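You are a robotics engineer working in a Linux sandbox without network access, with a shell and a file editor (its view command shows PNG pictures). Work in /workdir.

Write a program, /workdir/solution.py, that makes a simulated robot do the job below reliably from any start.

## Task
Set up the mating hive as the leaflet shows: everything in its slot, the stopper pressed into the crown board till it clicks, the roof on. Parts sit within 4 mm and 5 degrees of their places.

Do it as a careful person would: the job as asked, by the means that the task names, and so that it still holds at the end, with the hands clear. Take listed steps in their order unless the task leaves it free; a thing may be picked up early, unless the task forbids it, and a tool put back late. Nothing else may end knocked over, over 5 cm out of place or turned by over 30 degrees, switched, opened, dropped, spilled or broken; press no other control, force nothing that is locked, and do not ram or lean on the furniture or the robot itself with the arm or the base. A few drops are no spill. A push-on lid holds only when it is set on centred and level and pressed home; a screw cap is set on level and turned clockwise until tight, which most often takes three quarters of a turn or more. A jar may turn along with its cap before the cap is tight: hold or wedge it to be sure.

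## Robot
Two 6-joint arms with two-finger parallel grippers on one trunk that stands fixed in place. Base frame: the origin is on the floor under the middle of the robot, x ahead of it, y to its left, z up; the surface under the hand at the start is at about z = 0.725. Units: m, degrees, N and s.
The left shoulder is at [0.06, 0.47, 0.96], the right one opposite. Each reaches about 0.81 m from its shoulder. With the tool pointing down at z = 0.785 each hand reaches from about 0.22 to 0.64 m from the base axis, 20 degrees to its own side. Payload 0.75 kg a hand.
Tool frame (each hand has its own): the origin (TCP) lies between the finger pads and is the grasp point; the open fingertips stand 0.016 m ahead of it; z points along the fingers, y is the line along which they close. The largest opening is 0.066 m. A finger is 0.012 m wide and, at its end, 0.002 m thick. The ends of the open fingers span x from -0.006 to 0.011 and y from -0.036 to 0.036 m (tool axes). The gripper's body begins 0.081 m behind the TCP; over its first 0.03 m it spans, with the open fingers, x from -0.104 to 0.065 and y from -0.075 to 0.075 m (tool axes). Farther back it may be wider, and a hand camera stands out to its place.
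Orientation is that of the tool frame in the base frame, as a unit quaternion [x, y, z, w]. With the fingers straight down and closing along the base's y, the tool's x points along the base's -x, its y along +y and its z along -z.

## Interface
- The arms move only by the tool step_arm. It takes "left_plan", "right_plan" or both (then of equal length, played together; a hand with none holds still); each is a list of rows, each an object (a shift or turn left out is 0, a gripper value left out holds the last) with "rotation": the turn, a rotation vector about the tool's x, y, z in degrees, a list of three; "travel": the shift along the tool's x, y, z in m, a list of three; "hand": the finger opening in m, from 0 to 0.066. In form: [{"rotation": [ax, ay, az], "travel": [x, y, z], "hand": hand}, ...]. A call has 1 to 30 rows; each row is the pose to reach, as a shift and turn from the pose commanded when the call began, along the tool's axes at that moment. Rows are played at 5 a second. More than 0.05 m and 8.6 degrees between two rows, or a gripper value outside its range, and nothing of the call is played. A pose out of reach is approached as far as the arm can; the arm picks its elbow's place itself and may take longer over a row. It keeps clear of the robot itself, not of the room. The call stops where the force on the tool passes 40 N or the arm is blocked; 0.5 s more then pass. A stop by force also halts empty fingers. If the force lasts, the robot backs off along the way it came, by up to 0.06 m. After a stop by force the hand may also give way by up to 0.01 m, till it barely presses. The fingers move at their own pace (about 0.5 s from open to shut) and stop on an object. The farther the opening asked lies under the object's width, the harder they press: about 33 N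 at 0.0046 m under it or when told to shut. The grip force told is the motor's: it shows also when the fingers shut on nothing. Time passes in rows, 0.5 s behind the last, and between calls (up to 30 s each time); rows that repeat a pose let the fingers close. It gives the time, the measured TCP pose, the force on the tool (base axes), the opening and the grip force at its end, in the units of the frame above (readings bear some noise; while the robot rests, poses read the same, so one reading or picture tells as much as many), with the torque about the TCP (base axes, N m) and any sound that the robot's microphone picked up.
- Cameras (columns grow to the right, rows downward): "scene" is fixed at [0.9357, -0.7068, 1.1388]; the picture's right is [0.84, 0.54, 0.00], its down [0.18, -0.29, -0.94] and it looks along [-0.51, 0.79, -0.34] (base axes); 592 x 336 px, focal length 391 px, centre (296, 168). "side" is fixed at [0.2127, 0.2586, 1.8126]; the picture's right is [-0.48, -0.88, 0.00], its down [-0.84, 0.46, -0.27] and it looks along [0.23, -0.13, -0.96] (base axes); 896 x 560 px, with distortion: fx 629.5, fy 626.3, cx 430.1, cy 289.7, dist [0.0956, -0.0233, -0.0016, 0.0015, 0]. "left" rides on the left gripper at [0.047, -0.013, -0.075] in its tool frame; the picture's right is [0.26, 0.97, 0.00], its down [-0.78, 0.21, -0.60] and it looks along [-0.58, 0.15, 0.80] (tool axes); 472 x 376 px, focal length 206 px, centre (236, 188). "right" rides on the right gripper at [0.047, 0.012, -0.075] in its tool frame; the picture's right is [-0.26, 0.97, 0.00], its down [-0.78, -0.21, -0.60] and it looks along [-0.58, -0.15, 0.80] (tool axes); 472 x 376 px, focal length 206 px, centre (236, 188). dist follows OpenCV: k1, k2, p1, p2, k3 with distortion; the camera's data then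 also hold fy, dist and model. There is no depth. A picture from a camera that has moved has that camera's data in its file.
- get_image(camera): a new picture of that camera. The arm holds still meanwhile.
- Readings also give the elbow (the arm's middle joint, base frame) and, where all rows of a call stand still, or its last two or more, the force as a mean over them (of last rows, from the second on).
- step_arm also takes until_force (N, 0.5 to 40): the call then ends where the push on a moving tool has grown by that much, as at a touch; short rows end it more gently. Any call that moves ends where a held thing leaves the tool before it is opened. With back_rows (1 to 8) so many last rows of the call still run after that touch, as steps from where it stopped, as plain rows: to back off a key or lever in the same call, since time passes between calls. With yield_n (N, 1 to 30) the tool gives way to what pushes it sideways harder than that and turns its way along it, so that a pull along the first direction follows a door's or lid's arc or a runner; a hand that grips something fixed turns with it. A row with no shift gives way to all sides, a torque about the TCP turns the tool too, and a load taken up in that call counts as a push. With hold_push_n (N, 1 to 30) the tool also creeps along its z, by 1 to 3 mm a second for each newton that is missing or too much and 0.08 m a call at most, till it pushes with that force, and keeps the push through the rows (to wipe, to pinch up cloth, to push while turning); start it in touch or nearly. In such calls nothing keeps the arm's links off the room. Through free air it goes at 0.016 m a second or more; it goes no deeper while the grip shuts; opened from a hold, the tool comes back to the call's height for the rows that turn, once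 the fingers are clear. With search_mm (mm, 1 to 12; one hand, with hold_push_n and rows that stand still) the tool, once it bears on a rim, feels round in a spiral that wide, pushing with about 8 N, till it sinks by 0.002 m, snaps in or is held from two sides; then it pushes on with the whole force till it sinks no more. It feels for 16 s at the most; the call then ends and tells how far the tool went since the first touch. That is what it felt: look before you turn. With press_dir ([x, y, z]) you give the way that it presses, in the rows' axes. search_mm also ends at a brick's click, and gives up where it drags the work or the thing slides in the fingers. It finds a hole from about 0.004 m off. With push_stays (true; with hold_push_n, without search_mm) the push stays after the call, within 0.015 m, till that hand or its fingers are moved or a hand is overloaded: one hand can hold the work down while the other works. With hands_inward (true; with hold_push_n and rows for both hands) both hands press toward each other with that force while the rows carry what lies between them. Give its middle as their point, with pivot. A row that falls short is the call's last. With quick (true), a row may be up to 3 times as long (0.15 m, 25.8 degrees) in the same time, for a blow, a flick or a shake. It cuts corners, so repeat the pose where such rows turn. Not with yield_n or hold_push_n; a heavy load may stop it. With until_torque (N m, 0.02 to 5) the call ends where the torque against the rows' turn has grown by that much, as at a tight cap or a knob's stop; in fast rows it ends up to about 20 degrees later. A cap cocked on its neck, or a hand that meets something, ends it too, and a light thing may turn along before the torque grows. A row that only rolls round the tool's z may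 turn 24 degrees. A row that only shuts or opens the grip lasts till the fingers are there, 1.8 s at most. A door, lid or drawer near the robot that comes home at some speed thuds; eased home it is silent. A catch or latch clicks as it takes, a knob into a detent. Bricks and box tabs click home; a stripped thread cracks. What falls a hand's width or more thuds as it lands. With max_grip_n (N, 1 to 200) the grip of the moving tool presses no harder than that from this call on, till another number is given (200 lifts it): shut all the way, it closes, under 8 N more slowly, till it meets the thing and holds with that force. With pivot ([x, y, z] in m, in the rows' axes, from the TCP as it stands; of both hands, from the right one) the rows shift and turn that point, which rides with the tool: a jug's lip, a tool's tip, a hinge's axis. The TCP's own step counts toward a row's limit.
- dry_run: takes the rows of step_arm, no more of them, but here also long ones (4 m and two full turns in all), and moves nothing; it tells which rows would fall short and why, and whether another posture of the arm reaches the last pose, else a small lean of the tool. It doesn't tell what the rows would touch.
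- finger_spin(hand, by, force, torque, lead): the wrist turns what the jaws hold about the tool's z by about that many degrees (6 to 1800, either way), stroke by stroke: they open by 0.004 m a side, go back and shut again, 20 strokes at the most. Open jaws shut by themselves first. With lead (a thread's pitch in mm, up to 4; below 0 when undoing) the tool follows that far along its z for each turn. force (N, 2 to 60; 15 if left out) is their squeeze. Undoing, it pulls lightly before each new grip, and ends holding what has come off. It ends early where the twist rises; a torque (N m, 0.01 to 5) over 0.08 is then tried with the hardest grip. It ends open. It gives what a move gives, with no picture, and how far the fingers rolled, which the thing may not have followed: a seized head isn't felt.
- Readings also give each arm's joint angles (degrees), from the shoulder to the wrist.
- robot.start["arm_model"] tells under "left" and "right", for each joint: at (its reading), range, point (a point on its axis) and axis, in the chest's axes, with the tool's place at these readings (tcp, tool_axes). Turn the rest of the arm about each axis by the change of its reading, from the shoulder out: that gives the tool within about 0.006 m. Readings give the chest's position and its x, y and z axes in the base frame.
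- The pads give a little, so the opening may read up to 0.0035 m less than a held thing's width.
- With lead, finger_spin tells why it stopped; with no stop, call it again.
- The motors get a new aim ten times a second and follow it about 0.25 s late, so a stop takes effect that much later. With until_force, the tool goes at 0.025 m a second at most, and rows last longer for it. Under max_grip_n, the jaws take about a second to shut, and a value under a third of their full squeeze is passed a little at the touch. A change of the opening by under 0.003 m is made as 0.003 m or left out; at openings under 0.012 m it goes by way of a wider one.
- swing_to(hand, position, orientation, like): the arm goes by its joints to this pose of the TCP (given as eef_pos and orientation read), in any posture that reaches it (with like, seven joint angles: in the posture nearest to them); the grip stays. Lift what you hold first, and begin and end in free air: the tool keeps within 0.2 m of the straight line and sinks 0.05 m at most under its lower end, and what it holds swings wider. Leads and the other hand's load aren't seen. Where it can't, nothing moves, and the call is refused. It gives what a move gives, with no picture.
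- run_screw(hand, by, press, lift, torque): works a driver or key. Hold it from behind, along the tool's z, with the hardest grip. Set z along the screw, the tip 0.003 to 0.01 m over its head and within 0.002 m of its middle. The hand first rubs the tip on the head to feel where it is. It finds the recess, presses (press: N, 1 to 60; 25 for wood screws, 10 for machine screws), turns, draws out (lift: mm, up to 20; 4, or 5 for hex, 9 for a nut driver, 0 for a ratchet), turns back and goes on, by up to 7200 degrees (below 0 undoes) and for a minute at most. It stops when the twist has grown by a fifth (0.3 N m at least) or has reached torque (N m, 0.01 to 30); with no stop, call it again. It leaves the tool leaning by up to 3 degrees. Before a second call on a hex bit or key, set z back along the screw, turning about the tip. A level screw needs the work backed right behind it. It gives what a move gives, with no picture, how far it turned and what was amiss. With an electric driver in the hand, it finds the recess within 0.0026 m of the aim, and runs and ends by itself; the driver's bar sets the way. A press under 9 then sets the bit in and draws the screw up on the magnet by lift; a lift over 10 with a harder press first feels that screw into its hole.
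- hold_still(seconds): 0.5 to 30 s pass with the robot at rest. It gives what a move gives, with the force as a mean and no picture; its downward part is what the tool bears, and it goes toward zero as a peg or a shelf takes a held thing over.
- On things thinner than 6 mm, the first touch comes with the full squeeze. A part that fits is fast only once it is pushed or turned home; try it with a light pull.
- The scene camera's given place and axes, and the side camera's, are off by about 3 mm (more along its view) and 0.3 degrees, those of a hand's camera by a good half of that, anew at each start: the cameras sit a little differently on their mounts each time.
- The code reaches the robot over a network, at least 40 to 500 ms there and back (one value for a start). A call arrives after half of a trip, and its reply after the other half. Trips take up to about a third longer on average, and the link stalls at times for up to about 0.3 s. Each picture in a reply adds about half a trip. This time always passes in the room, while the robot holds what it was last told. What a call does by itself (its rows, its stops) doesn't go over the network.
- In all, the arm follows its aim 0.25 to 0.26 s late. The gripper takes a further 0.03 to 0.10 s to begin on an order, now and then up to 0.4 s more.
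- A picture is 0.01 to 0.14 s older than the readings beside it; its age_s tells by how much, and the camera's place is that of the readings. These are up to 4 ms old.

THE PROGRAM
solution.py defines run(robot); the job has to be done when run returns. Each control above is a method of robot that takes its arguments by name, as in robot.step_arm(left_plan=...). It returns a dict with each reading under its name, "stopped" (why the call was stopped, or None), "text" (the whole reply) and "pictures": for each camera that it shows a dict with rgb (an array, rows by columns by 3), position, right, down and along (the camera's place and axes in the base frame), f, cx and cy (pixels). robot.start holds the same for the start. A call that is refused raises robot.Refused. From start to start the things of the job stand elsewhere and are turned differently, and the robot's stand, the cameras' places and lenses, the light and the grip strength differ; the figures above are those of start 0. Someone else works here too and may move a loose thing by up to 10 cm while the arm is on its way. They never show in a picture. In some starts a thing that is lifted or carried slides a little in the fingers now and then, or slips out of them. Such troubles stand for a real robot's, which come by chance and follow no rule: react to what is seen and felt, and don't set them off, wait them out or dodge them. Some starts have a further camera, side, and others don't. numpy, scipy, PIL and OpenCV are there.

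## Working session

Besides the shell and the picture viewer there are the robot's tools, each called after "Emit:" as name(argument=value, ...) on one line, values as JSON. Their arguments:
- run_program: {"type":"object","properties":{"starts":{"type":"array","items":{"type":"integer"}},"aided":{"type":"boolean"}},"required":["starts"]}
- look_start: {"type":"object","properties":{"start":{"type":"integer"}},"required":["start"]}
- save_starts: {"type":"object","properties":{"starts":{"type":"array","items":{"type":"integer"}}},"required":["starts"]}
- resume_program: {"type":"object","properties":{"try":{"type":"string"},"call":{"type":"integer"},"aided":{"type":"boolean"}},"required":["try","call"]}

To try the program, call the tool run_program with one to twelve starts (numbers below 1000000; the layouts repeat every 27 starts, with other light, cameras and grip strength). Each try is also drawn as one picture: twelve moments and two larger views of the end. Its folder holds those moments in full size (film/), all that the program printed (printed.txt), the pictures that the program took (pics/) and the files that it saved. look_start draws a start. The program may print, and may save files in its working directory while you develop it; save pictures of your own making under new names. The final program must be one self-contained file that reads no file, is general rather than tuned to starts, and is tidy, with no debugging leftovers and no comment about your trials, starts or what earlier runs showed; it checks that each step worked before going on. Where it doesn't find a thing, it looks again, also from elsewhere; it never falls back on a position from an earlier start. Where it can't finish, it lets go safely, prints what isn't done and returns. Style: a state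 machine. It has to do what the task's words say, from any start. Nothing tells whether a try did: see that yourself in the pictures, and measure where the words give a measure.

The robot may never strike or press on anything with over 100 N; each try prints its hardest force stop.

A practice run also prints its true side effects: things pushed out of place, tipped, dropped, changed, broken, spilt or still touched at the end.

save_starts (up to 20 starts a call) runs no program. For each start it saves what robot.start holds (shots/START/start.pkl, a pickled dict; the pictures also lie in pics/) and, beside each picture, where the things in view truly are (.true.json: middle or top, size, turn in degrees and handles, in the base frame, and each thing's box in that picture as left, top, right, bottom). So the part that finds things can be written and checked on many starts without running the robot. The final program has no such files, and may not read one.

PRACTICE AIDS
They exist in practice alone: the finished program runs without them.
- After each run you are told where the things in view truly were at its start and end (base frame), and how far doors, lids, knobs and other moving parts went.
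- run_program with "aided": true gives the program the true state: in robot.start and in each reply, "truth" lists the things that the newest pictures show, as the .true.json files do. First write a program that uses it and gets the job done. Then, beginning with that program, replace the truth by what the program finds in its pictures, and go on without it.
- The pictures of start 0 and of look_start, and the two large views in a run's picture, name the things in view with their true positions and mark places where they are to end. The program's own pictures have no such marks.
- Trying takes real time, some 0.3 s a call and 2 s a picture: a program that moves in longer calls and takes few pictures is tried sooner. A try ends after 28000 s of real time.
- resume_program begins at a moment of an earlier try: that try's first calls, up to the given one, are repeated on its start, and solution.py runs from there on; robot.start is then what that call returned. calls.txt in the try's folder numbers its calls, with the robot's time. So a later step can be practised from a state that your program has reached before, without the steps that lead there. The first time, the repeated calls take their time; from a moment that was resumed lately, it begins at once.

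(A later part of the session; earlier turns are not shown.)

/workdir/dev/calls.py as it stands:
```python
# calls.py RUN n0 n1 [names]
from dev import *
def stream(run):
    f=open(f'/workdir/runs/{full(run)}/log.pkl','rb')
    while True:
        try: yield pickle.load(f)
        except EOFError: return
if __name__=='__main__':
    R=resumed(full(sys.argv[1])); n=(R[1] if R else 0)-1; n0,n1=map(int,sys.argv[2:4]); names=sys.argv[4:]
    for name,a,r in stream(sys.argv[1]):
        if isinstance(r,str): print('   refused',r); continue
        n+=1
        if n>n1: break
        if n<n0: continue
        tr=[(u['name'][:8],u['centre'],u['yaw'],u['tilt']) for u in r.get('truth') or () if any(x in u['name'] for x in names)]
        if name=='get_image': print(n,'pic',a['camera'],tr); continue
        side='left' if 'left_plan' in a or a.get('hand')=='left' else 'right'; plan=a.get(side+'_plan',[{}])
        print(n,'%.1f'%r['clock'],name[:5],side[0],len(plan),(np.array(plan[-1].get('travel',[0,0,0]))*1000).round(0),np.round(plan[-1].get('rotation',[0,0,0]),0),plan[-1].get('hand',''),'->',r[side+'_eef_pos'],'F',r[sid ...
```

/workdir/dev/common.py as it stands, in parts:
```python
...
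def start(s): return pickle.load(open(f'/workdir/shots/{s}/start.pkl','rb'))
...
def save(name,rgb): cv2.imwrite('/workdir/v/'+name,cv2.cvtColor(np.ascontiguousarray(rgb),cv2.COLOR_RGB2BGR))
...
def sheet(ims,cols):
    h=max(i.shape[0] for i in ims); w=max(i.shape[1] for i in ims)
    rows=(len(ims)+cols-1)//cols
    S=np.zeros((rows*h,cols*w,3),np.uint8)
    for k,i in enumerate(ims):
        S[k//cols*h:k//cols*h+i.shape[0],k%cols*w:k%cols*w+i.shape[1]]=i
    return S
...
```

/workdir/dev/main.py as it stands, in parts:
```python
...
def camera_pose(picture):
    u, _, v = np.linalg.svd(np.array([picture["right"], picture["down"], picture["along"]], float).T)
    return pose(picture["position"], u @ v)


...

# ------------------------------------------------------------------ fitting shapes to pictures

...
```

Emit:
run_program(starts=[13,14,15,16,17,18], aided=true)

```text
start 13: the program ran to its end; ended at 1256 s after 521 calls; force stops 0; side effects: none; picture: runs/044_start13/film.png
truly, at the start (base frame, m): mating hive middle [0.356, 0.075, 0.784], turned -93.0 degrees; fondant feeder middle [0.403, -0.394, 0.773], turned -62.0 degrees; comb frame middle [0.47, -0.102, 0.781], turned -90.0 degrees; comb frame middle [0.47, -0.146, 0.781], turned -90.0 degrees; comb frame middle [0.47, -0.19, 0.781], turned -90.0 degrees; comb frame middle [0.469, -0.234, 0.781], turned -90.0 degrees; queen excluder middle [0.469, -0.274, 0.786], turned -90.0 degrees; entrance slide middle [0.264, -0.214, 0.73], turned 179.0 degrees; crown board middle [0.511, 0.344, 0.736], turned 85.0 degrees; hive roof middle [0.308, 0.407, 0.758], turned 75.0 degrees; stopper middle [0.572, -0.131, 0.736], turned 23.0 degrees; frame holder middle [0.47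, -0.185, 0.738], turned -90.0 degrees; slide holder middle [0.22, -0.167, 0.741], turned 0.0 degrees; leaflet middle [0.726, -0.016, 0.858], turned -92.0 degrees
truly, at the end (base frame, m): mating hive middle [0.341, 0.006, 0.784], turned -167.0 degrees; fondant feeder middle [0.267, -0.023, 0.785], turned 13.0 degrees; comb frame middle [0.358, -0.001, 0.793], turned 13.0 degrees; comb frame middle [0.323, -0.009, 0.793], turned -167.0 degrees; comb frame middle [0.392, 0.007, 0.793], turned 13.0 degrees; comb frame middle [0.322, -0.372, 0.769], turned -126.0 degrees; queen excluder middle [0.298, -0.016, 0.786], turned -167.0 degrees; entrance slide middle [0.364, 0.081, 0.765], turned -167.0 degrees; crown board middle [0.511, 0.344, 0.736], turned 85.0 degrees; hive roof middle [0.308, 0.407, 0.758], turned 75.0 degrees; stopper middle [0.572, -0.131, 0.736], turned 23.0 degrees; frame holder middle [0.47, -0.185, 0.738], turned -90.0 degrees; slide holder middle [0.22, -0.166, 0.741], turned 1.0 degrees
Trouble: the right arm was stopped: stopped in row 6 (right hand): the x1; Trouble: not where it was: queen excluder x1; Trouble: the right arm cannot reach there x1; Trouble: the place of the comb frame 4 is out of reach x11; Not done: comb frame 4, crown board, stopper, hive roof x1 |  521  1256s END placed ['slide', 'exclud', 'feeder', 'fr1', 'fr2', 'fr3'] real 850s

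start 14: the program ran to its end; ended at 492 s after 198 calls; force stops 22, the hardest at 58 N; side effects: none; picture: runs/044_start14/film.png
truly, at the start (base frame, m): mating hive middle [0.471, -0.036, 0.784], turned -88.0 degrees; fondant feeder middle [0.311, -0.113, 0.773], turned 150.0 degrees; comb frame middle [0.559, -0.246, 0.781], turned -92.0 degrees; comb frame middle [0.558, -0.29, 0.781], turned -92.0 degrees; comb frame middle [0.557, -0.334, 0.781], turned -92.0 degrees; comb frame middle [0.556, -0.378, 0.781], turned -92.0 degrees; queen excluder middle [0.555, -0.418, 0.786], turned -92.0 degrees; entrance slide middle [0.302, -0.327, 0.746], turned -32.0 degrees; crown board middle [0.646, 0.278, 0.736], turned 60.0 degrees; hive roof middle [0.358, 0.273, 0.758], turned -84.0 degrees; stopper middle [0.401, -0.425, 0.736], turned 124.0 degrees; slide holder middle [0.29, -0.28, 0.741], turned 33.0 degrees; frame holder middle [0.557, -0.329, 0.738], turned -92.0 degrees
truly, at the end (base frame, m): mating hive middle [0.471, -0.036, 0.784], turned -88.0 degrees; fondant feeder middle [0.311, -0.113, 0.773], turned 150.0 degrees; comb frame middle [0.559, -0.246, 0.781], turned -92.0 degrees; comb frame middle [0.558, -0.29, 0.781], turned -92.0 degrees; comb frame middle [0.557, -0.334, 0.781], turned -92.0 degrees; comb frame middle [0.556, -0.378, 0.781], turned -92.0 degrees; queen excluder middle [0.555, -0.418, 0.786], turned -92.0 degrees; entrance slide middle [0.302, -0.327, 0.746], turned -32.0 degrees; crown board middle [0.646, 0.278, 0.736], turned 60.0 degrees; hive roof middle [0.358, 0.273, 0.758], turned -84.0 degrees; stopper middle [0.401, -0.425, 0.736], turned 124.0 degrees; slide holder middle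 [0.29, -0.28, 0.741], turned 33.0 degrees; frame holder middle [0.557, -0.329, 0.738], turned -92.0 degrees
Trouble: the left arm was stopped: stopped in row 10 (left hand): the  x4; Trouble: the left arm was stopped: stopped in row 6 (left hand): the f x10; Trouble: the left arm was stopped: stopped in row 7 (left hand): the a x5; Trouble: the left arm was stopped: stopped in row 9 (left hand): the a x1; Trouble: the left arm was stopped: stopped in row 6 (left hand): the a x14; Trouble: the left arm was stopped: stopped in row 5 (left hand): the f x7; Trouble: the left arm was stopped: stopped in row 7 (left hand): the f x1; Trouble: the left arm was stopped: stopped in row 8 (left hand): the a x2; Trouble: the left arm was stopped: stopped in row 11 (left hand): the  x1; Trouble: the left arm was stopped: stopped in row 12 (left hand): the  x1; Trouble: the left arm was stopped: stopped in row 5 (left hand): the a x2; Trouble: the left arm was stopped: stopped in row 8 (left hand): the f x1; Not done: entrance slide, queen excluder, fondant feeder, comb frame 1 x1 |  198   492s END placed [] real 402s

start 15: the program ran to its end; ended at 1315 s after 677 calls; force stops 0; side effects: mh cork is still touched; picture: runs/044_start15/film.png
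truly, at the start (base frame, m): mating hive middle [0.462, 0.028, 0.784], turned 178.0 degrees; fondant feeder middle [0.358, -0.14, 0.773], turned -39.0 degrees; comb frame middle [0.502, -0.155, 0.781], turned -81.0 degrees; comb frame middle [0.509, -0.198, 0.781], turned -81.0 degrees; comb frame middle [0.516, -0.242, 0.781], turned -81.0 degrees; comb frame middle [0.522, -0.285, 0.781], turned -81.0 degrees; queen excluder middle [0.529, -0.325, 0.786], turned -81.0 degrees; entrance slide middle [0.31, -0.453, 0.73], turned 10.0 degrees; crown board middle [0.558, 0.292, 0.736], turned -105.0 degrees; hive roof middle [0.343, 0.313, 0.758], turned -104.0 degrees; stopper middle [0.532, -0.384, 0.736], turned 77.0 degrees; slide holder middle [0.36, -0.3, 0.741], turned 0.0 degrees; frame holder middle [0.515, -0.237, 0.738], turned -81.0 degrees; leaflet middle [0.754, -0.106, 0.858], turned -84.0 degrees
truly, at the end (base frame, m): mating hive middle [0.379, 0.018, 0.784], turned 170.0 degrees; fondant feeder middle [0.3, 0.02, 0.785], turned -10.0 degrees; comb frame middle [0.393, 0.006, 0.793], turned -10.0 degrees; comb frame middle [0.358, 0.011, 0.793], turned 170.0 degrees; comb frame middle [0.427, -0.001, 0.793], turned -9.0 degrees; comb frame middle [0.462, -0.006, 0.793], turned -10.0 degrees; queen excluder middle [0.333, 0.015, 0.786], turned 170.0 degrees; entrance slide middle [0.429, 0.078, 0.765], turned 170.0 degrees; crown board middle [0.376, 0.008, 0.848], turned -10.0 degrees; hive roof middle [0.343, 0.313, 0.758], turned -104.0 degrees; stopper middle [0.372, 0.013, 0.906], turned 45.0 degrees; frame holder middle [0.515, -0.237, 0.738], turned -81.0 degrees; slide holder middle [0.36, -0.3, 0.741], turned 0.0 degrees; leaflet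 middle [0.754, -0.106, 0.858], turned -84.0 degrees
Trouble: the stopper does not go in x2; Trouble: no place to lay the stopper x9; Not done: stopper, hive roof x1 |  677  1315s END placed ['slide', 'exclud', 'feeder', 'fr1', 'fr2', 'fr3', 'fr4', 'board'] real 845s

start 16: the program ran to its end; ended at 1338 s after 639 calls; force stops 0; side effects: none; picture: runs/044_start16/film.png
truly, at the start (base frame, m): mating hive middle [0.454, 0.155, 0.784], turned -82.0 degrees; fondant feeder middle [0.305, 0.083, 0.773], turned 170.0 degrees; comb frame middle [0.463, -0.033, 0.781], turned -80.0 degrees; comb frame middle [0.471, -0.076, 0.781], turned -80.0 degrees; comb frame middle [0.479, -0.12, 0.781], turned -80.0 degrees; comb frame middle [0.487, -0.163, 0.781], turned -80.0 degrees; queen excluder middle [0.494, -0.202, 0.786], turned -80.0 degrees; entrance slide middle [0.262, -0.074, 0.73], turned -147.0 degrees; crown board middle [0.496, 0.462, 0.736], turned -106.0 degrees; hive roof middle [0.305, 0.46, 0.758], turned -86.0 degrees; stopper middle [0.294, -0.263, 0.736], turned 27.0 degrees; slide holder middle [0.31, -0.15, 0.741], turned 0.0 degrees; frame holder middle [0.478, -0.115, 0.738], turned -80.0 degrees
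truly, at the end (base frame, m): mating hive middle [0.402, 0.179, 0.784], turned -88.0 degrees; fondant feeder middle [0.416, 0.1, 0.785], turned 92.0 degrees; comb frame middle [0.412, 0.194, 0.793], turned -88.0 degrees; comb frame middle [0.413, 0.16, 0.793], turned -89.0 degrees; comb frame middle [0.412, 0.231, 0.793], turned -88.0 degrees; comb frame middle [0.411, 0.266, 0.793], turned 92.0 degrees; queen excluder middle [0.415, 0.133, 0.786], turned -88.0 degrees; entrance slide middle [0.334, 0.217, 0.765], turned -88.0 degrees; crown board middle [0.412, 0.179, 0.848], turned -88.0 degrees; hive roof middle [0.413, 0.18, 0.862], turned -88.0 degrees; stopper middle [0.412, 0.179, 0.848], turned -21.0 degrees; slide holder middle [0.31, -0.15, 0.741], turned 0.0 degrees; frame holder middle [0.478, -0.115, 0.738], turned -80.0 degrees
Trouble: not where it was: mating hive x1; Trouble: the left arm was stopped: stopped in row 5 (left hand): the h x1; The hive is set up x1 |  639  1338s END placed ['slide', 'exclud', 'feeder', 'fr1', 'fr2', 'fr3', 'fr4', 'board', 'stoppe', 'roof'] real 844s

start 17: the program ran to its end; ended at 954 s after 507 calls; force stops 0; side effects: none; picture: runs/044_start17/film.png
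truly, at the start (base frame, m): mating hive middle [0.373, -0.035, 0.784], turned -170.0 degrees; fondant feeder middle [0.261, -0.201, 0.773], turned -96.0 degrees; comb frame middle [0.498, -0.195, 0.781], turned -102.0 degrees; comb frame middle [0.489, -0.238, 0.781], turned -102.0 degrees; comb frame middle [0.479, -0.281, 0.781], turned -102.0 degrees; comb frame middle [0.47, -0.324, 0.781], turned -102.0 degrees; queen excluder middle [0.462, -0.363, 0.786], turned -102.0 degrees; entrance slide middle [0.44, -0.433, 0.73], turned -130.0 degrees; crown board middle [0.465, 0.207, 0.736], turned -104.0 degrees; hive roof middle [0.276, 0.276, 0.758], turned -92.0 degrees; stopper middle [0.232, -0.38, 0.736], turned -12.0 degrees; slide holder middle [0.31, -0.3, 0.741], turned 0.0 degrees; frame holder middle [0.48, -0.277, 0.738], turned -102.0 degrees; leaflet middle [0.724, -0.014, 0.858], turned -89.0 degrees
truly, at the end (base frame, m): mating hive middle [0.375, -0.035, 0.784], turned -170.0 degrees; fondant feeder middle [0.298, -0.06, 0.785], turned 10.0 degrees; comb frame middle [0.392, -0.044, 0.793], turned -170.0 degrees; comb frame middle [0.357, -0.049, 0.793], turned -171.0 degrees; comb frame middle [0.426, -0.037, 0.793], turned 10.0 degrees; comb frame middle [0.46, -0.033, 0.793], turned -170.0 degrees; queen excluder middle [0.332, -0.053, 0.786], turned -170.0 degrees; entrance slide middle [0.403, 0.038, 0.765], turned -170.0 degrees; crown board middle [0.376, -0.045, 0.848], turned 10.0 degrees; hive roof middle [0.378, -0.045, 0.862], turned -170.0 degrees; stopper middle [0.376, -0.045, 0.848], turned -29.0 degrees; slide holder middle [0.31, -0.3, 0.741], turned 0.0 degrees; frame holder middle [0.48, -0.277, 0.738], turned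 -102.0 degrees
The hive is set up x1 |  507   954s END placed ['slide', 'exclud', 'feeder', 'fr1', 'fr2', 'fr3', 'fr4', 'board', 'stoppe', 'roof'] real 649s

start 18: the program ran to its end; ended at 1143 s after 609 calls; force stops 0; side effects: none; picture: runs/044_start18/film.png
truly, at the start (base frame, m): mating hive middle [0.338, 0.108, 0.784], turned -150.0 degrees; fondant feeder middle [0.494, -0.401, 0.773], turned 46.0 degrees; comb frame middle [0.453, -0.109, 0.781], turned -85.0 degrees; comb frame middle [0.457, -0.153, 0.781], turned -85.0 degrees; comb frame middle [0.461, -0.197, 0.781], turned -85.0 degrees; comb frame middle [0.465, -0.241, 0.781], turned -85.0 degrees; queen excluder middle [0.468, -0.28, 0.786], turned -85.0 degrees; entrance slide middle [0.3, -0.115, 0.73], turned 23.0 degrees; crown board middle [0.586, 0.379, 0.736], turned 23.0 degrees; hive roof middle [0.289, 0.396, 0.758], turned -81.0 degrees; stopper middle [0.613, -0.248, 0.736], turned -134.0 degrees; slide holder middle [0.31, -0.2, 0.741], turned 0.0 degrees; frame holder middle [0.461, -0.192, 0.738], turned -85.0 degrees; leaflet middle [0.706, 0.04, 0.858], turned -101.0 degrees
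truly, at the end (base frame, m): mating hive middle [0.421, 0.07, 0.784], turned -152.0 degrees; fondant feeder middle [0.356, 0.023, 0.785], turned 28.0 degrees; comb frame middle [0.439, 0.067, 0.793], turned 27.0 degrees; comb frame middle [0.408, 0.051, 0.793], turned 27.0 degrees; comb frame middle [0.47, 0.083, 0.793], turned 28.0 degrees; comb frame middle [0.502, 0.099, 0.793], turned 28.0 degrees; queen excluder middle [0.385, 0.038, 0.786], turned 28.0 degrees; entrance slide middle [0.426, 0.148, 0.765], turned -152.0 degrees; crown board middle [0.426, 0.059, 0.848], turned -152.0 degrees; hive roof middle [0.427, 0.059, 0.862], turned -152.0 degrees; stopper middle [0.426, 0.059, 0.848], turned -170.0 degrees; slide holder middle [0.31, -0.2, 0.741], turned 0.0 degrees; frame holder middle [0.461, -0.192, 0.738], turned -85.0 degrees
Trouble: not where it was: mating hive x1; The hive is set up x1 |  609  1143s END placed ['slide', 'exclud', 'feeder', 'fr1', 'fr2', 'fr3', 'fr4', 'board', 'stoppe', 'roof'] real 770s
```

```bash
cd /workdir/dev; head -30 /workdir/runs/044_start14/log.txt | cut -c1-260; python3 calls.py 044_start14 0 30 | cut -c1-220
```

```text
   3     4s spot crown board 1 True 0.58/97 [0.64 0.27 0.74] 0.4s board[-11.  -4.   0.] y-0 t0/0
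   5    11s match l board 0.58/151  0.1s board[-8.  1.  0.] y-1 t0/0
   5    11s spot mating hive 1 True 0.53/308 [ 0.46 -0.04  0.78] 0.6s hive[-8. -0.  0.] y-1 t0/0
   7    18s match l hive 0.54/170 board 0.59/80  0.3s hive[-9.  0.  0.] y-1 t0/0 board[-6. -2.  0.] y-1 t0/0
   7    18s spot hive roof 1 True 0.67/174 [0.35 0.27 0.76] 0.6s roof[-6.  1. -0.] y-1 t0/0
   9    25s match l hive 0.50/169 roof 0.59/161 board 0.55/73  0.4s hive[-9. -1.  0.] y-1 t0/0 roof[-5. -1. -0.] y-0 t0/0
  11    30s match l hive 0.42/210 roof 0.47/74 board 0.59/132  0.4s hive[-8. -0.  0.] y-1 t0/0 roof[-5. -0. -0.] y-0 t0/0
  15    40s match r hive 0.66/398 roof 0.74/52  0.5s hive[-3.  4.  0.] y-0 t0/0 roof[-3.  3. -0.] y+0 t0/0
  17    47s match r hive 0.62/283 roof 0.75/62 board 0.61/61  0.4s hive[-4.  4.  0.] y-0 t0/0 roof[-4.  3. -0.] y+0 t0/0
  17    47s spot fondant feeder 1 True 0.69/73 [ 0.31 -0.11  0.77] 0.3s feeder[-4.  3.  0.] y-0 t0/0
  19    55s match r hive 0.58/200 feeder 0.69/73  0.3s hive[-3.  5.  0.] y-0 t0/0 roof[-3.  3. -0.] y+0 t0/0
  21    64s match r hive 0.56/164 roof 0.75/64 board 0.60/45 feeder 0.62/42  0.6s hive[-2.  5.  0.] y-0 t0/0 roof[-3.  3. -0.] y+0 t0/0
  21    64s spot frame holder 1 True 0.46/118 [ 0.56 -0.33  0.74] 1.6s holder[-0.  4.  0.] y+1 t0/0
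  23    70s match r hive 0.50/220 roof 0.71/57 holder 0.41/90 board 0.60/69 feeder 0.65/19 exclud 0.58/77 fr1 0.70/96 fr2 0.55/101 fr3 0.64/73 fr4 0.60/65  1.5s hive[-3.  4.  0.] y-0 t0/0 roof[-4.  2. -0.] y+0 t0/0
  24    77s spot mating hive 10 True 0.61/990 [ 0.47 -0.03  0.78] 6.3s hive[-2.  5.  0.] y-0 t0/0
  24    77s spot leaflet 10 True 0.42/357 [ 0.76 -0.09  0.86] 2.4s 
  24    77s spot slide holder 10 False  [ 0.85 -0.58  0.74] 2.8s 
  24    77s spot stopper 10 True 0.64/85 [ 0.4  -0.42  0.74] 1.6s stoppe[1. 4. 0.] y-35 t0/0
  24    77s spot entrance slide 10 False  [ 0.3  -0.33  0.75] 11.7s 
  27   110s match r holder 0.41/9  0.2s hive[-3.  5.  0.] y+0 t0/0 roof[-4.  1. -0.] y+0 t0/0
  29   115s match r holder 0.61/91 exclud 0.49/10 LOST ['leaflet'] 1.0s hive[-3.  5.  0.] y+0 t0/0 roof[-4.  1. -0.] y+0 t0/0
  29   115s spot slide holder 2 False  [ 0.85 -0.58  0.74] 1.0s 
  31   122s match r holder 0.31/14  0.3s hive[-3.  5.  0.] y+0 t0/0 roof[-4.  2. -0.] y+0 t0/0
  31   122s spot slide holder 3 False  [ 0.85 -0.58  0.74] 1.3s 
  33   127s match r holder 0.28/40 exclud 0.75/54 fr4 0.68/55  0.5s hive[-3.  5.  0.] y+0 t0/0 roof[-4.  1. -0.] y+0 t0/0
  33   127s spot slide holder 4 False  [ 0.85 -0.58  0.74] 1.7s 
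  35   134s match r holder 0.58/110 exclud 0.36/3  0.4s hive[-3.  5.  0.] y+0 t0/0 roof[-4.  1. -0.] y+0 t0/0
  35   134s spot slide holder 5 False  [ 0.85 -0.58  0.74] 2.5s 
  37   143s match r feeder 0.62/55 stoppe 0.62/50  0.4s hive[-3.  5.  0.] y+0 t0/0 roof[-4.  1. -0.] y+0 t0/0
  39   148s match r hive 0.68/42 holder 0.57/120 stoppe 0.70/29 exclud 0.05/1 fr1 0.34/81 fr2 0.37/46  0.7s hive[-2.  6.  0.] y-0 t0/0 roof[-4.  2. -0.] y+0 t0/0
0 0.0 start r 1 [0 0 0] [0 0 0]  -> [0.3265, -0.2608, 1.0832] F [0.4, -0.6, 0.9] w 0.0659 0.1 [] 
1 1.3 swing l 1 [0 0 0] [0 0 0]  -> [0.3503, 0.0372, 0.9741] F [0.3, -0.9, -0.5] w 0.0659 0.1 [] 
2 4.0 step_ l 10 [-86. 166. -89.] [ 0. -1. 20.]  -> [0.4393, 0.2004, 1.0586] F [5.1, -3.6, 2.0] w 0.0659 0.1 [] 
3 pic left []
4 11.4 step_ l 11 [ 96. -73.   2.] [ 2. -1. 42.]  -> [0.3243, 0.1668, 1.0598] F [3.2, -3.8, 2.2] w 0.0659 0.1 [] 
5 pic left []
6 17.8 step_ l 17 [103.  20. -14.] [  1.   0. -81.]  -> [0.2915, 0.2663, 1.0716] F [1.8, -2.8, 0.8] w 0.0659 0.0 [] 
7 pic left []
8 24.6 step_ l 19 [-117.  119.    3.] [-1. -0. 95.]  -> [0.3642, 0.4159, 1.0615] F [-0.9, 0.2, -0.8] w 0.0659 0.0 [] 
9 pic left []
10 29.8 step_ l 15 [-38. 173.   9.] [-3. 12. 21.]  -> [0.541, 0.4228, 1.0523] F [-5.9, 0.6, -2.6] w 0.0659 0.0 [] 
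11 pic left []
12 36.2 step_ l 20 [ -48. -188.  -58.] [  6. -14. -86.]  -> [0.3481, 0.3911, 1.0951] F [2.6, -0.6, 2.9] w 0.0659 0.0 [] 
13 37.1 swing r 1 [0 0 0] [0 0 0]  -> [0.3268, -0.2609, 1.0827] F [0.9, 0.0, 0.2] w 0.0659 0.1 [] 
14 40.3 step_ r 12 [-115.   61.   23.] [ -0.  -1. -20.]  -> [0.4398, -0.2, 1.0603] F [-6.3, -2.5, -2.4] w 0.0659 0.1 [] 
15 pic right []
16 47.4 step_ r 12 [99. 67. -2.] [  2.  -1. -46.]  -> [0.328, -0.1694, 1.0578] F [4.5, 4.6, 1.9] w 0.0659 0.1 [] 
17 pic right []
18 55.1 step_ r 17 [106. -14.  -7.] [ 0.  1. 80.]  -> [0.2964, -0.2716, 1.067] F [3.3, 3.6, 1.8] w 0.0659 0.1 [] 
19 pic right []
20 63.7 step_ r 20 [-100. -132.   15.] [  1.   2. -95.]  -> [0.3605, -0.427, 1.0575] F [3.4, -0.2, 2.0] w 0.0659 0.0 [] 
21 pic right []
22 70.3 step_ r 15 [ -34. -179.   11.] [  2.  12. -20.]  -> [0.5409, -0.4223, 1.049] F [-6.3, -1.3, -2.5] w 0.0659 0.1 [] 
23 pic right []
24 77.3 step_ r 20 [-48. 187. -56.] [ -5. -14.  85.]  -> [0.3487, -0.3976, 1.0892] F [2.7, 0.6, 1.6] w 0.0659 0.0 [] 
25 106.4 step_ r 16 [-213. -105.   84.] [-15. -17.  77.]  -> [0.5824, -0.4421, 1.0297] F [-4.8, -0.3, -1.8] w 0.0659 0.0 [] 
26 110.4 step_ r 16 [-170.   12.  129.] [-20.  -4.  66.]  -> [0.7266, -0.573, 0.9381] F [-4.0, 1.1, 1.1] w 0.0659 0.2 [] 
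27 pic right []
28 114.7 step_ r 14 [-78.  44. -61.] [ 8. 12. 57.]  -> [0.6756, -0.6628, 0.9552] F [7.4, -3.6, -0.8] w 0.0659 0.1 [] 
29 pic right []
30 121.9 step_ r 20 [  16. -181.   47.] [-19. -22. -80.]  -> [0.7074, -0.4812, 0.9757] F [-0.1, 0.0, -1.4] w 0.0659 0.1 [] 
```

View /workdir/runs/044_start14/film.png

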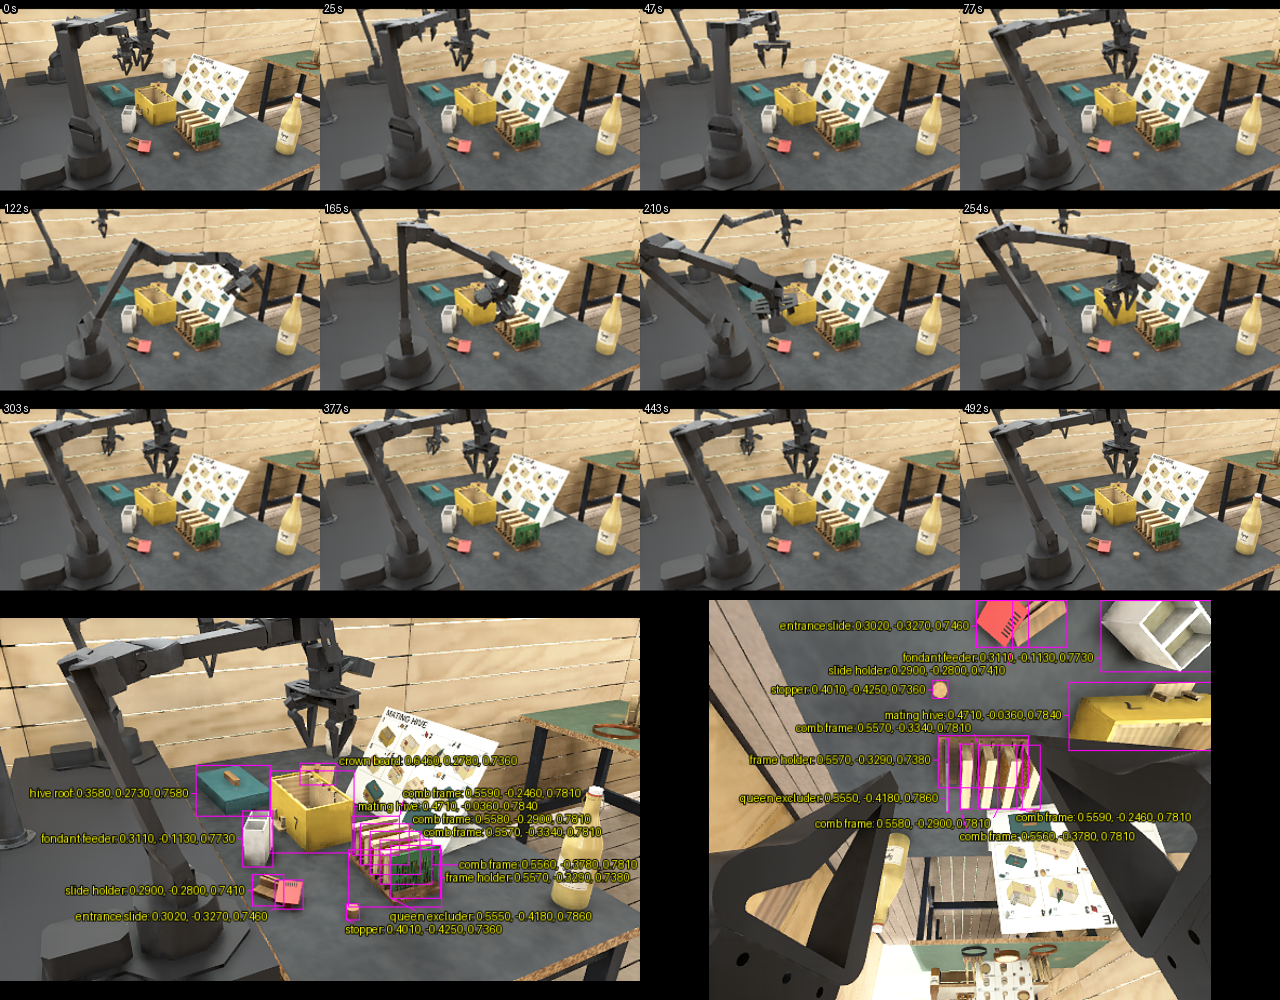

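```bash
cd /workdir/dev; sed -n 31,62p /workdir/runs/044_start14/log.txt | cut -c1-230; python3 calls.py 044_start14 46 80 | cut -c1-220
```

```text
  39   148s spot entrance slide 2 False  [ 0.3  -0.33  0.75] 9.2s 
  41   165s match r hive 0.50/82 roof 0.69/55 feeder 0.56/91 stoppe 0.60/17  0.6s hive[-2.  6.  0.] y-0 t0/0 roof[-3.  3. -0.] y+0 t0/0
  41   165s spot entrance slide 3 False  [ 0.3  -0.33  0.75] 10.8s 
  43   181s match r holder 0.60/220 feeder 0.77/25 exclud 0.65/69 fr2 0.65/34 fr3 0.61/47 fr4 0.65/75  0.8s hive[-2.  6.  0.] y-0 t0/0 roof[-3.  2. -0.] y+0 t0/0
  43   181s spot entrance slide 4 True 0.40/181 [ 0.3  -0.32  0.74] 10.4s slide[-0.  4. -3.] y+1 t110/111
  45   198s match l hive 0.59/526 roof 0.43/31 feeder 0.57/75 slide 0.40/17 stoppe 0.74/28  0.8s hive[-1.  4.  0.] y-0 t0/0 roof[ 2.  1. -0.] y-1 t0/0
  47   205s match l hive 0.58/242 board 0.59/161  0.6s hive[-1.  5.  0.] y-0 t0/0 roof[ 2.  1. -0.] y-1 t0/0
  50   214s match l board 0.58/150  0.4s hive[-1.  4.  0.] y-0 t0/0 roof[ 1.  1. -0.] y-1 t0/0
  52   219s match l roof 0.37/38  0.3s hive[-1.  4.  0.] y-0 t0/0 roof[-1.  3. -0.] y+1 t0/0
  56   234s match r hive 0.62/484 roof 0.78/98 board 0.51/34 feeder 0.74/194  0.9s hive[-2.  5.  0.] y-0 t0/0 roof[-2.  3. -0.] y+0 t0/0
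  58   241s match r hive 0.55/243 holder 0.42/22 board 0.28/9 fr1 0.70/35 fr2 0.61/17  0.6s hive[-2.  4.  0.] y-0 t0/0 roof[-2.  2. -0.] y+0 t0/0
  60   248s match r holder 0.40/111 exclud 0.65/39 fr1 0.72/17 fr2 0.73/116 fr3 0.83/164 fr4 0.66/92  0.9s hive[-2.  4.  0.] y-0 t0/0 roof[-2.  2. -0.] y+0 t0/0
  62   254s match r holder 0.54/133 stoppe 0.53/37 exclud 0.50/54 fr4 0.62/56  0.6s hive[-2.  4.  0.] y-0 t0/0 roof[-2.  2. -0.] y+0 t0/0
  63   259s spot mating hive 8 True 0.60/1263 [ 0.47 -0.03  0.78] 4.6s hive[-1.  4.  0.] y-0 t0/0
  63   259s spot leaflet 8 True 0.45/340 [ 0.76 -0.09  0.86] 1.5s 
  63   259s spot slide holder 8 False  [0.38 0.64 0.74] 2.3s 
  65   272s match l roof 0.26/21  0.3s hive[-2.  4.  0.] y-0 t0/0 roof[-5.  5. -0.] y+0 t0/0
   [66] stopped in row 10 (left hand): the arm was blocked (hand on something outside); the commanded pose is now the measured one
Trouble: the left arm was stopped: stopped in row 10 (left hand): the arm was blocked (hand on something outside); the commanded pose is now the measured one
  69   278s match l   0.2s hive[-2.  4.  0.] y-0 t0/0 roof[-5.  5. -0.] y+0 t0/0
   [70] stopped in row 6 (left hand): the force on the tool passed its limit at 40 N (the readings are from after the stop); the commanded pose is now the measured one
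Trouble: the left arm was stopped: stopped in row 6 (left hand): the force on the tool passed its limit at 40 N (the readings are from after the stop); the commanded pose is now the measured one
  73   284s match l roof 0.26/29  0.3s hive[-2.  4.  0.] y-0 t0/0 roof[-6.  6. -0.] y-0 t0/0
   [74] stopped in row 7 (left hand): the arm was blocked (hand on something outside); the commanded pose is now the measured one
Trouble: the left arm was stopped: stopped in row 7 (left hand): the arm was blocked (hand on something outside); the commanded pose is now the measured one
   [76] stopped in row 6 (left hand): the force on the tool passed its limit at 40 N (the readings are from after the stop); the commanded pose is now the measured one
Trouble: the left arm was stopped: stopped in row 6 (left hand): the force on the tool passed its limit at 40 N (the readings are from after the stop); the commanded pose is now the measured one
   [78] stopped in row 7 (left hand): the arm was blocked (hand on something outside); the commanded pose is now the measured one
Trouble: the left arm was stopped: stopped in row 7 (left hand): the arm was blocked (hand on something outside); the commanded pose is now the measured one
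   [80] stopped in row 9 (left hand): the arm was blocked (hand on something outside); the commanded pose is now the measured one
Trouble: the left arm was stopped: stopped in row 9 (left hand): the arm was blocked (hand on something outside); the commanded pose is now the measured one
   [82] stopped in row 6 (left hand): the force on the tool passed its limit at 40 N (the readings are from after the stop); the commanded pose is now the measured one
46 205.4 step_ l 23 [210. 138. -55.] [-11. -14. -74.]  -> [0.5804, 0.1982, 1.0454] F [-7.5, 3.4, -3.0] w 0.0659 0.0 [] 
47 pic left []
48 210.4 step_ l 15 [ 57.  72. -27.] [ -4.   3. -21.]  -> [0.5876, 0.2932, 1.0396] F [10.1, -3.0, 1.6] w 0.0659 0.1 [] 
49 214.0 step_ l 14 [148. 142.  -5.] [ -7.   8. -45.]  -> [0.504, 0.4758, 1.0046] F [5.8, 0.3, 1.0] w 0.0659 0.1 [] 
50 pic left []
51 218.7 step_ l 15 [176.  95.  -0.] [ -1.   1. -40.]  -> [0.3048, 0.4929, 1.0031] F [3.1, 0.4, 0.4] w 0.0659 0.1 [] 
52 pic left []
53 223.5 step_ l 17 [ 80. -92. -87.] [ 3. -2. 76.]  -> [0.3466, 0.3869, 1.0944] F [-3.0, -0.1, -1.9] w 0.0659 0.1 [] 
54 228.7 step_ r 22 [140.  89.  28.] [  28.    6. -113.]  -> [0.3594, -0.314, 1.0123] F [-2.6, -0.8, -1.7] w 0.0659 0.1 [] 
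55 233.9 step_ r 22 [-58. 209.  78.] [  14.   16. -106.]  -> [0.3634, -0.0822, 1.0005] F [-3.4, -5.0, -2.2] w 0.0659 0.0 [] 
56 pic right []
57 240.8 step_ r 23 [ 219. -126.  -29.] [ 10. -12.  76.]  -> [0.582, -0.2019, 1.0381] F [1.4, 0.8, 1.3] w 0.0659 0.0 [] 
58 pic right []
59 248.4 step_ r 28 [ 260. -141.  -30.] [10. 14. 63.]  -> [0.5002, -0.4851, 0.9989] F [6.0, -0.8, 0.3] w 0.0659 0.0 [] 
60 pic right []
61 253.7 step_ r 15 [182. -84.   4.] [ 0.  1. 40.]  -> [0.2999, -0.5048, 1.0001] F [3.6, 0.7, 1.8] w 0.0659 0.1 [] 
62 pic right []
63 259.1 step_ r 17 [ 63.  99. -97.] [ -4.  -5. -75.]  -> [0.3497, -0.3996, 1.091] F [-3.4, -0.6, -3.9] w 0.0659 0.1 [] 
64 271.5 step_ l 15 [  1. 264. 154.] [ -4.  22. -33.]  -> [0.4264, 0.6039, 0.9336] F [-6.4, -15.4, 7.7] w 0.0659 0.0 [] 
65 pic left []
66 275.1 step_ l 17 [ 24.  63. -13.] [ 30.  15. -92.]  -> [0.4294, 0.5832, 0.9372] F [-2.0, -0.6, -0.9] w 0.0659 0.1 [] stopped in row 10 (left hand): the arm was blocked (hand on 
67 276.2 swing l 1 [0 0 0] [0 0 0]  -> [0.4293, 0.5832, 0.9373] F [-2.7, -0.6, -1.2] w 0.0659 0.0 [] 
68 278.2 step_ l 6 [-29.  53.   3.] [-6.  1.  2.]  -> [0.4309, 0.5965, 0.929] F [-17.2, -28.1, 4.1] w 0.0659 0.1 [] 
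69 pic left []
70 280.8 step_ l 12 [-25.  95. -39.] [25.  7.  9.]  -> [0.4458, 0.5828, 0.9396] F [5.3, 1.8, 0.3] w 0.0659 0.0 [] stopped in row 6 (left hand): the force on the tool passed i
71 281.9 swing l 1 [0 0 0] [0 0 0]  -> [0.4447, 0.5827, 0.9373] F [-0.5, -2.1, -2.0] w 0.0659 0.1 [] 
72 284.0 step_ l 7 [-4. 60.  4.] [-12.  -9.  11.]  -> [0.4233, 0.6015, 0.9223] F [0.4, -16.4, -4.1] w 0.0659 0.1 [] 
73 pic left []
74 286.8 step_ l 18 [ 11. 113.  40.] [36. -9. 10.]  -> [0.4277, 0.5851, 0.9397] F [0.2, 0.7, 0.4] w 0.0659 0.0 [] stopped in row 7 (left hand): the arm was blocked (hand on s
75 287.9 swing l 1 [0 0 0] [0 0 0]  -> [0.4279, 0.5857, 0.9392] F [-2.6, -3.2, -1.4] w 0.0659 0.2 [] 
76 289.9 step_ l 7 [-17.  69.   2.] [ -7.   4. -10.]  -> [0.4394, 0.5904, 0.9296] F [4.3, 0.7, 0.8] w 0.0659 0.1 [] stopped in row 6 (left hand): the force on the tool passed i
77 290.9 swing l 1 [0 0 0] [0 0 0]  -> [0.4394, 0.5905, 0.9297] F [-4.2, -4.8, -1.8] w 0.0659 0.0 [] 
78 292.9 step_ l 7 [-11.  75.   2.] [  5.  -0. -16.]  -> [0.4531, 0.5879, 0.9274] F [2.2, 0.3, -0.6] w 0.0659 0.0 [] stopped in row 7 (left hand): the arm was blocked (hand on s
79 294.0 swing l 1 [0 0 0] [0 0 0]  -> [0.453, 0.5883, 0.9273] F [-4.2, -4.1, -2.0] w 0.0659 0.0 [] 
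80 297.1 step_ l 9 [28. 72.  3.] [  3. -14. -24.]  -> [0.4172, 0.5975, 0.9291] F [-3.3, -1.3, -0.8] w 0.0659 0.1 [] stopped in row 9 (left hand): the arm was blocked (hand on s
```

```bash
cd /workdir/dev; ls /workdir/runs/044_start14/pics | head -8; ls /workdir/shots | tr '\n' ' '; ls /workdir/shots/14 /workdir/shots/14/pics; cat common.py
```

```text
000_left.json
000_left.png
000_right.json
000_right.png
000_scene.json
000_scene.png
000_side.json
000_side.png
0 1 10 11 12 13 14 15 16 17 18 19 2 20 21 22 23 24 25 26 27 28 29 3 30 31 32 33 34 35 36 37 38 39 4 5 6 7 8 9 /workdir/shots/14:
pics
start.pkl

/workdir/shots/14/pics:
000_left.json
000_left.png
000_left.true.json
000_right.json
000_right.png
000_right.true.json
000_scene.json
000_scene.png
000_scene.true.json
000_side.json
000_side.png
000_side.true.json
import pickle, json, glob, os, numpy as np, cv2
def start(s): return pickle.load(open(f'/workdir/shots/{s}/start.pkl','rb'))
def truth(s):
    out={}
    for c in ['side','scene','left','right']:
        f=f'/workdir/shots/{s}/pics/000_{c}.true.json'
        if not os.path.exists(f): continue
        for t in json.load(open(f))['things']:
            out[(t['name'],tuple(t['centre']))]=t
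    return list(out.values())
def save(name,rgb): cv2.imwrite('/workdir/v/'+name,cv2.cvtColor(np.ascontiguousarray(rgb),cv2.COLOR_RGB2BGR))
def load(p): return cv2.cvtColor(cv2.imread(p),cv2.COLOR_BGR2RGB)
def sheet(ims,cols):
    h=max(i.shape[0] for i in ims); w=max(i.shape[1] for i in ims)
    rows=(len(ims)+cols-1)//cols
    S=np.zeros((rows*h,cols*w,3),np.uint8)
    for k,i in enumerate(ims):
        S[k//cols*h:k//cols*h+i.shape[0],k%cols*w:k%cols*w+i.shape[1]]=i
    return S
def zoom(im,x0,y0,x1,y1,k): return cv2.resize(im[y0:y1,x0:x1],None,fx=k,fy=k,interpolation=cv2.INTER_CUBIC)
```

```bash
cd /workdir/dev; cat > room.py <<'EOF'
from common import *
import sys
ims=[]
for s in map(int,sys.argv[1:]):
    st=start(s); p=st['pictures'].get('side')
    if p is None: continue
    # top view at table height
    k=260; X,Y=np.meshgrid(np.arange(1.15,-.05,-1/k),np.arange(.95,-.95,-1/k),indexing='ij')
    P=np.stack([X,Y,0*X+.725],-1)-np.array(p['position']); c=np.stack([P@p['right'],P@p['down'],P@p['along']],-1)
    x,y=c[...,0]/c[...,2],c[...,1]/c[...,2]; d=p.get('dist',[0]*5); r=x*x+y*y; f=1+d[0]*r+d[1]*r*r
    im=cv2.remap(p['rgb'],np.float32(x*f*p['f']+p['cx']),np.float32(y*f*p.get('fy',p['f'])+p['cy']),1)
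    for yy in(-.6,.6): cv2.line(im,(int((.95-yy)*k),0),(int((.95-yy)*k),999),(255,0,255),1)
    cv2.line(im,(0,int((1.15-.8)*k)),(999,int((1.15-.8)*k)),(255,0,255),1)
    cv2.putText(im,str(s),(5,20),0,.7,(0,255,0),2); ims.append(im)
print(len(ims)); save('a.png',sheet(ims,4))
EOF
python3 room.py $(seq 0 39)
```

```text
40
```

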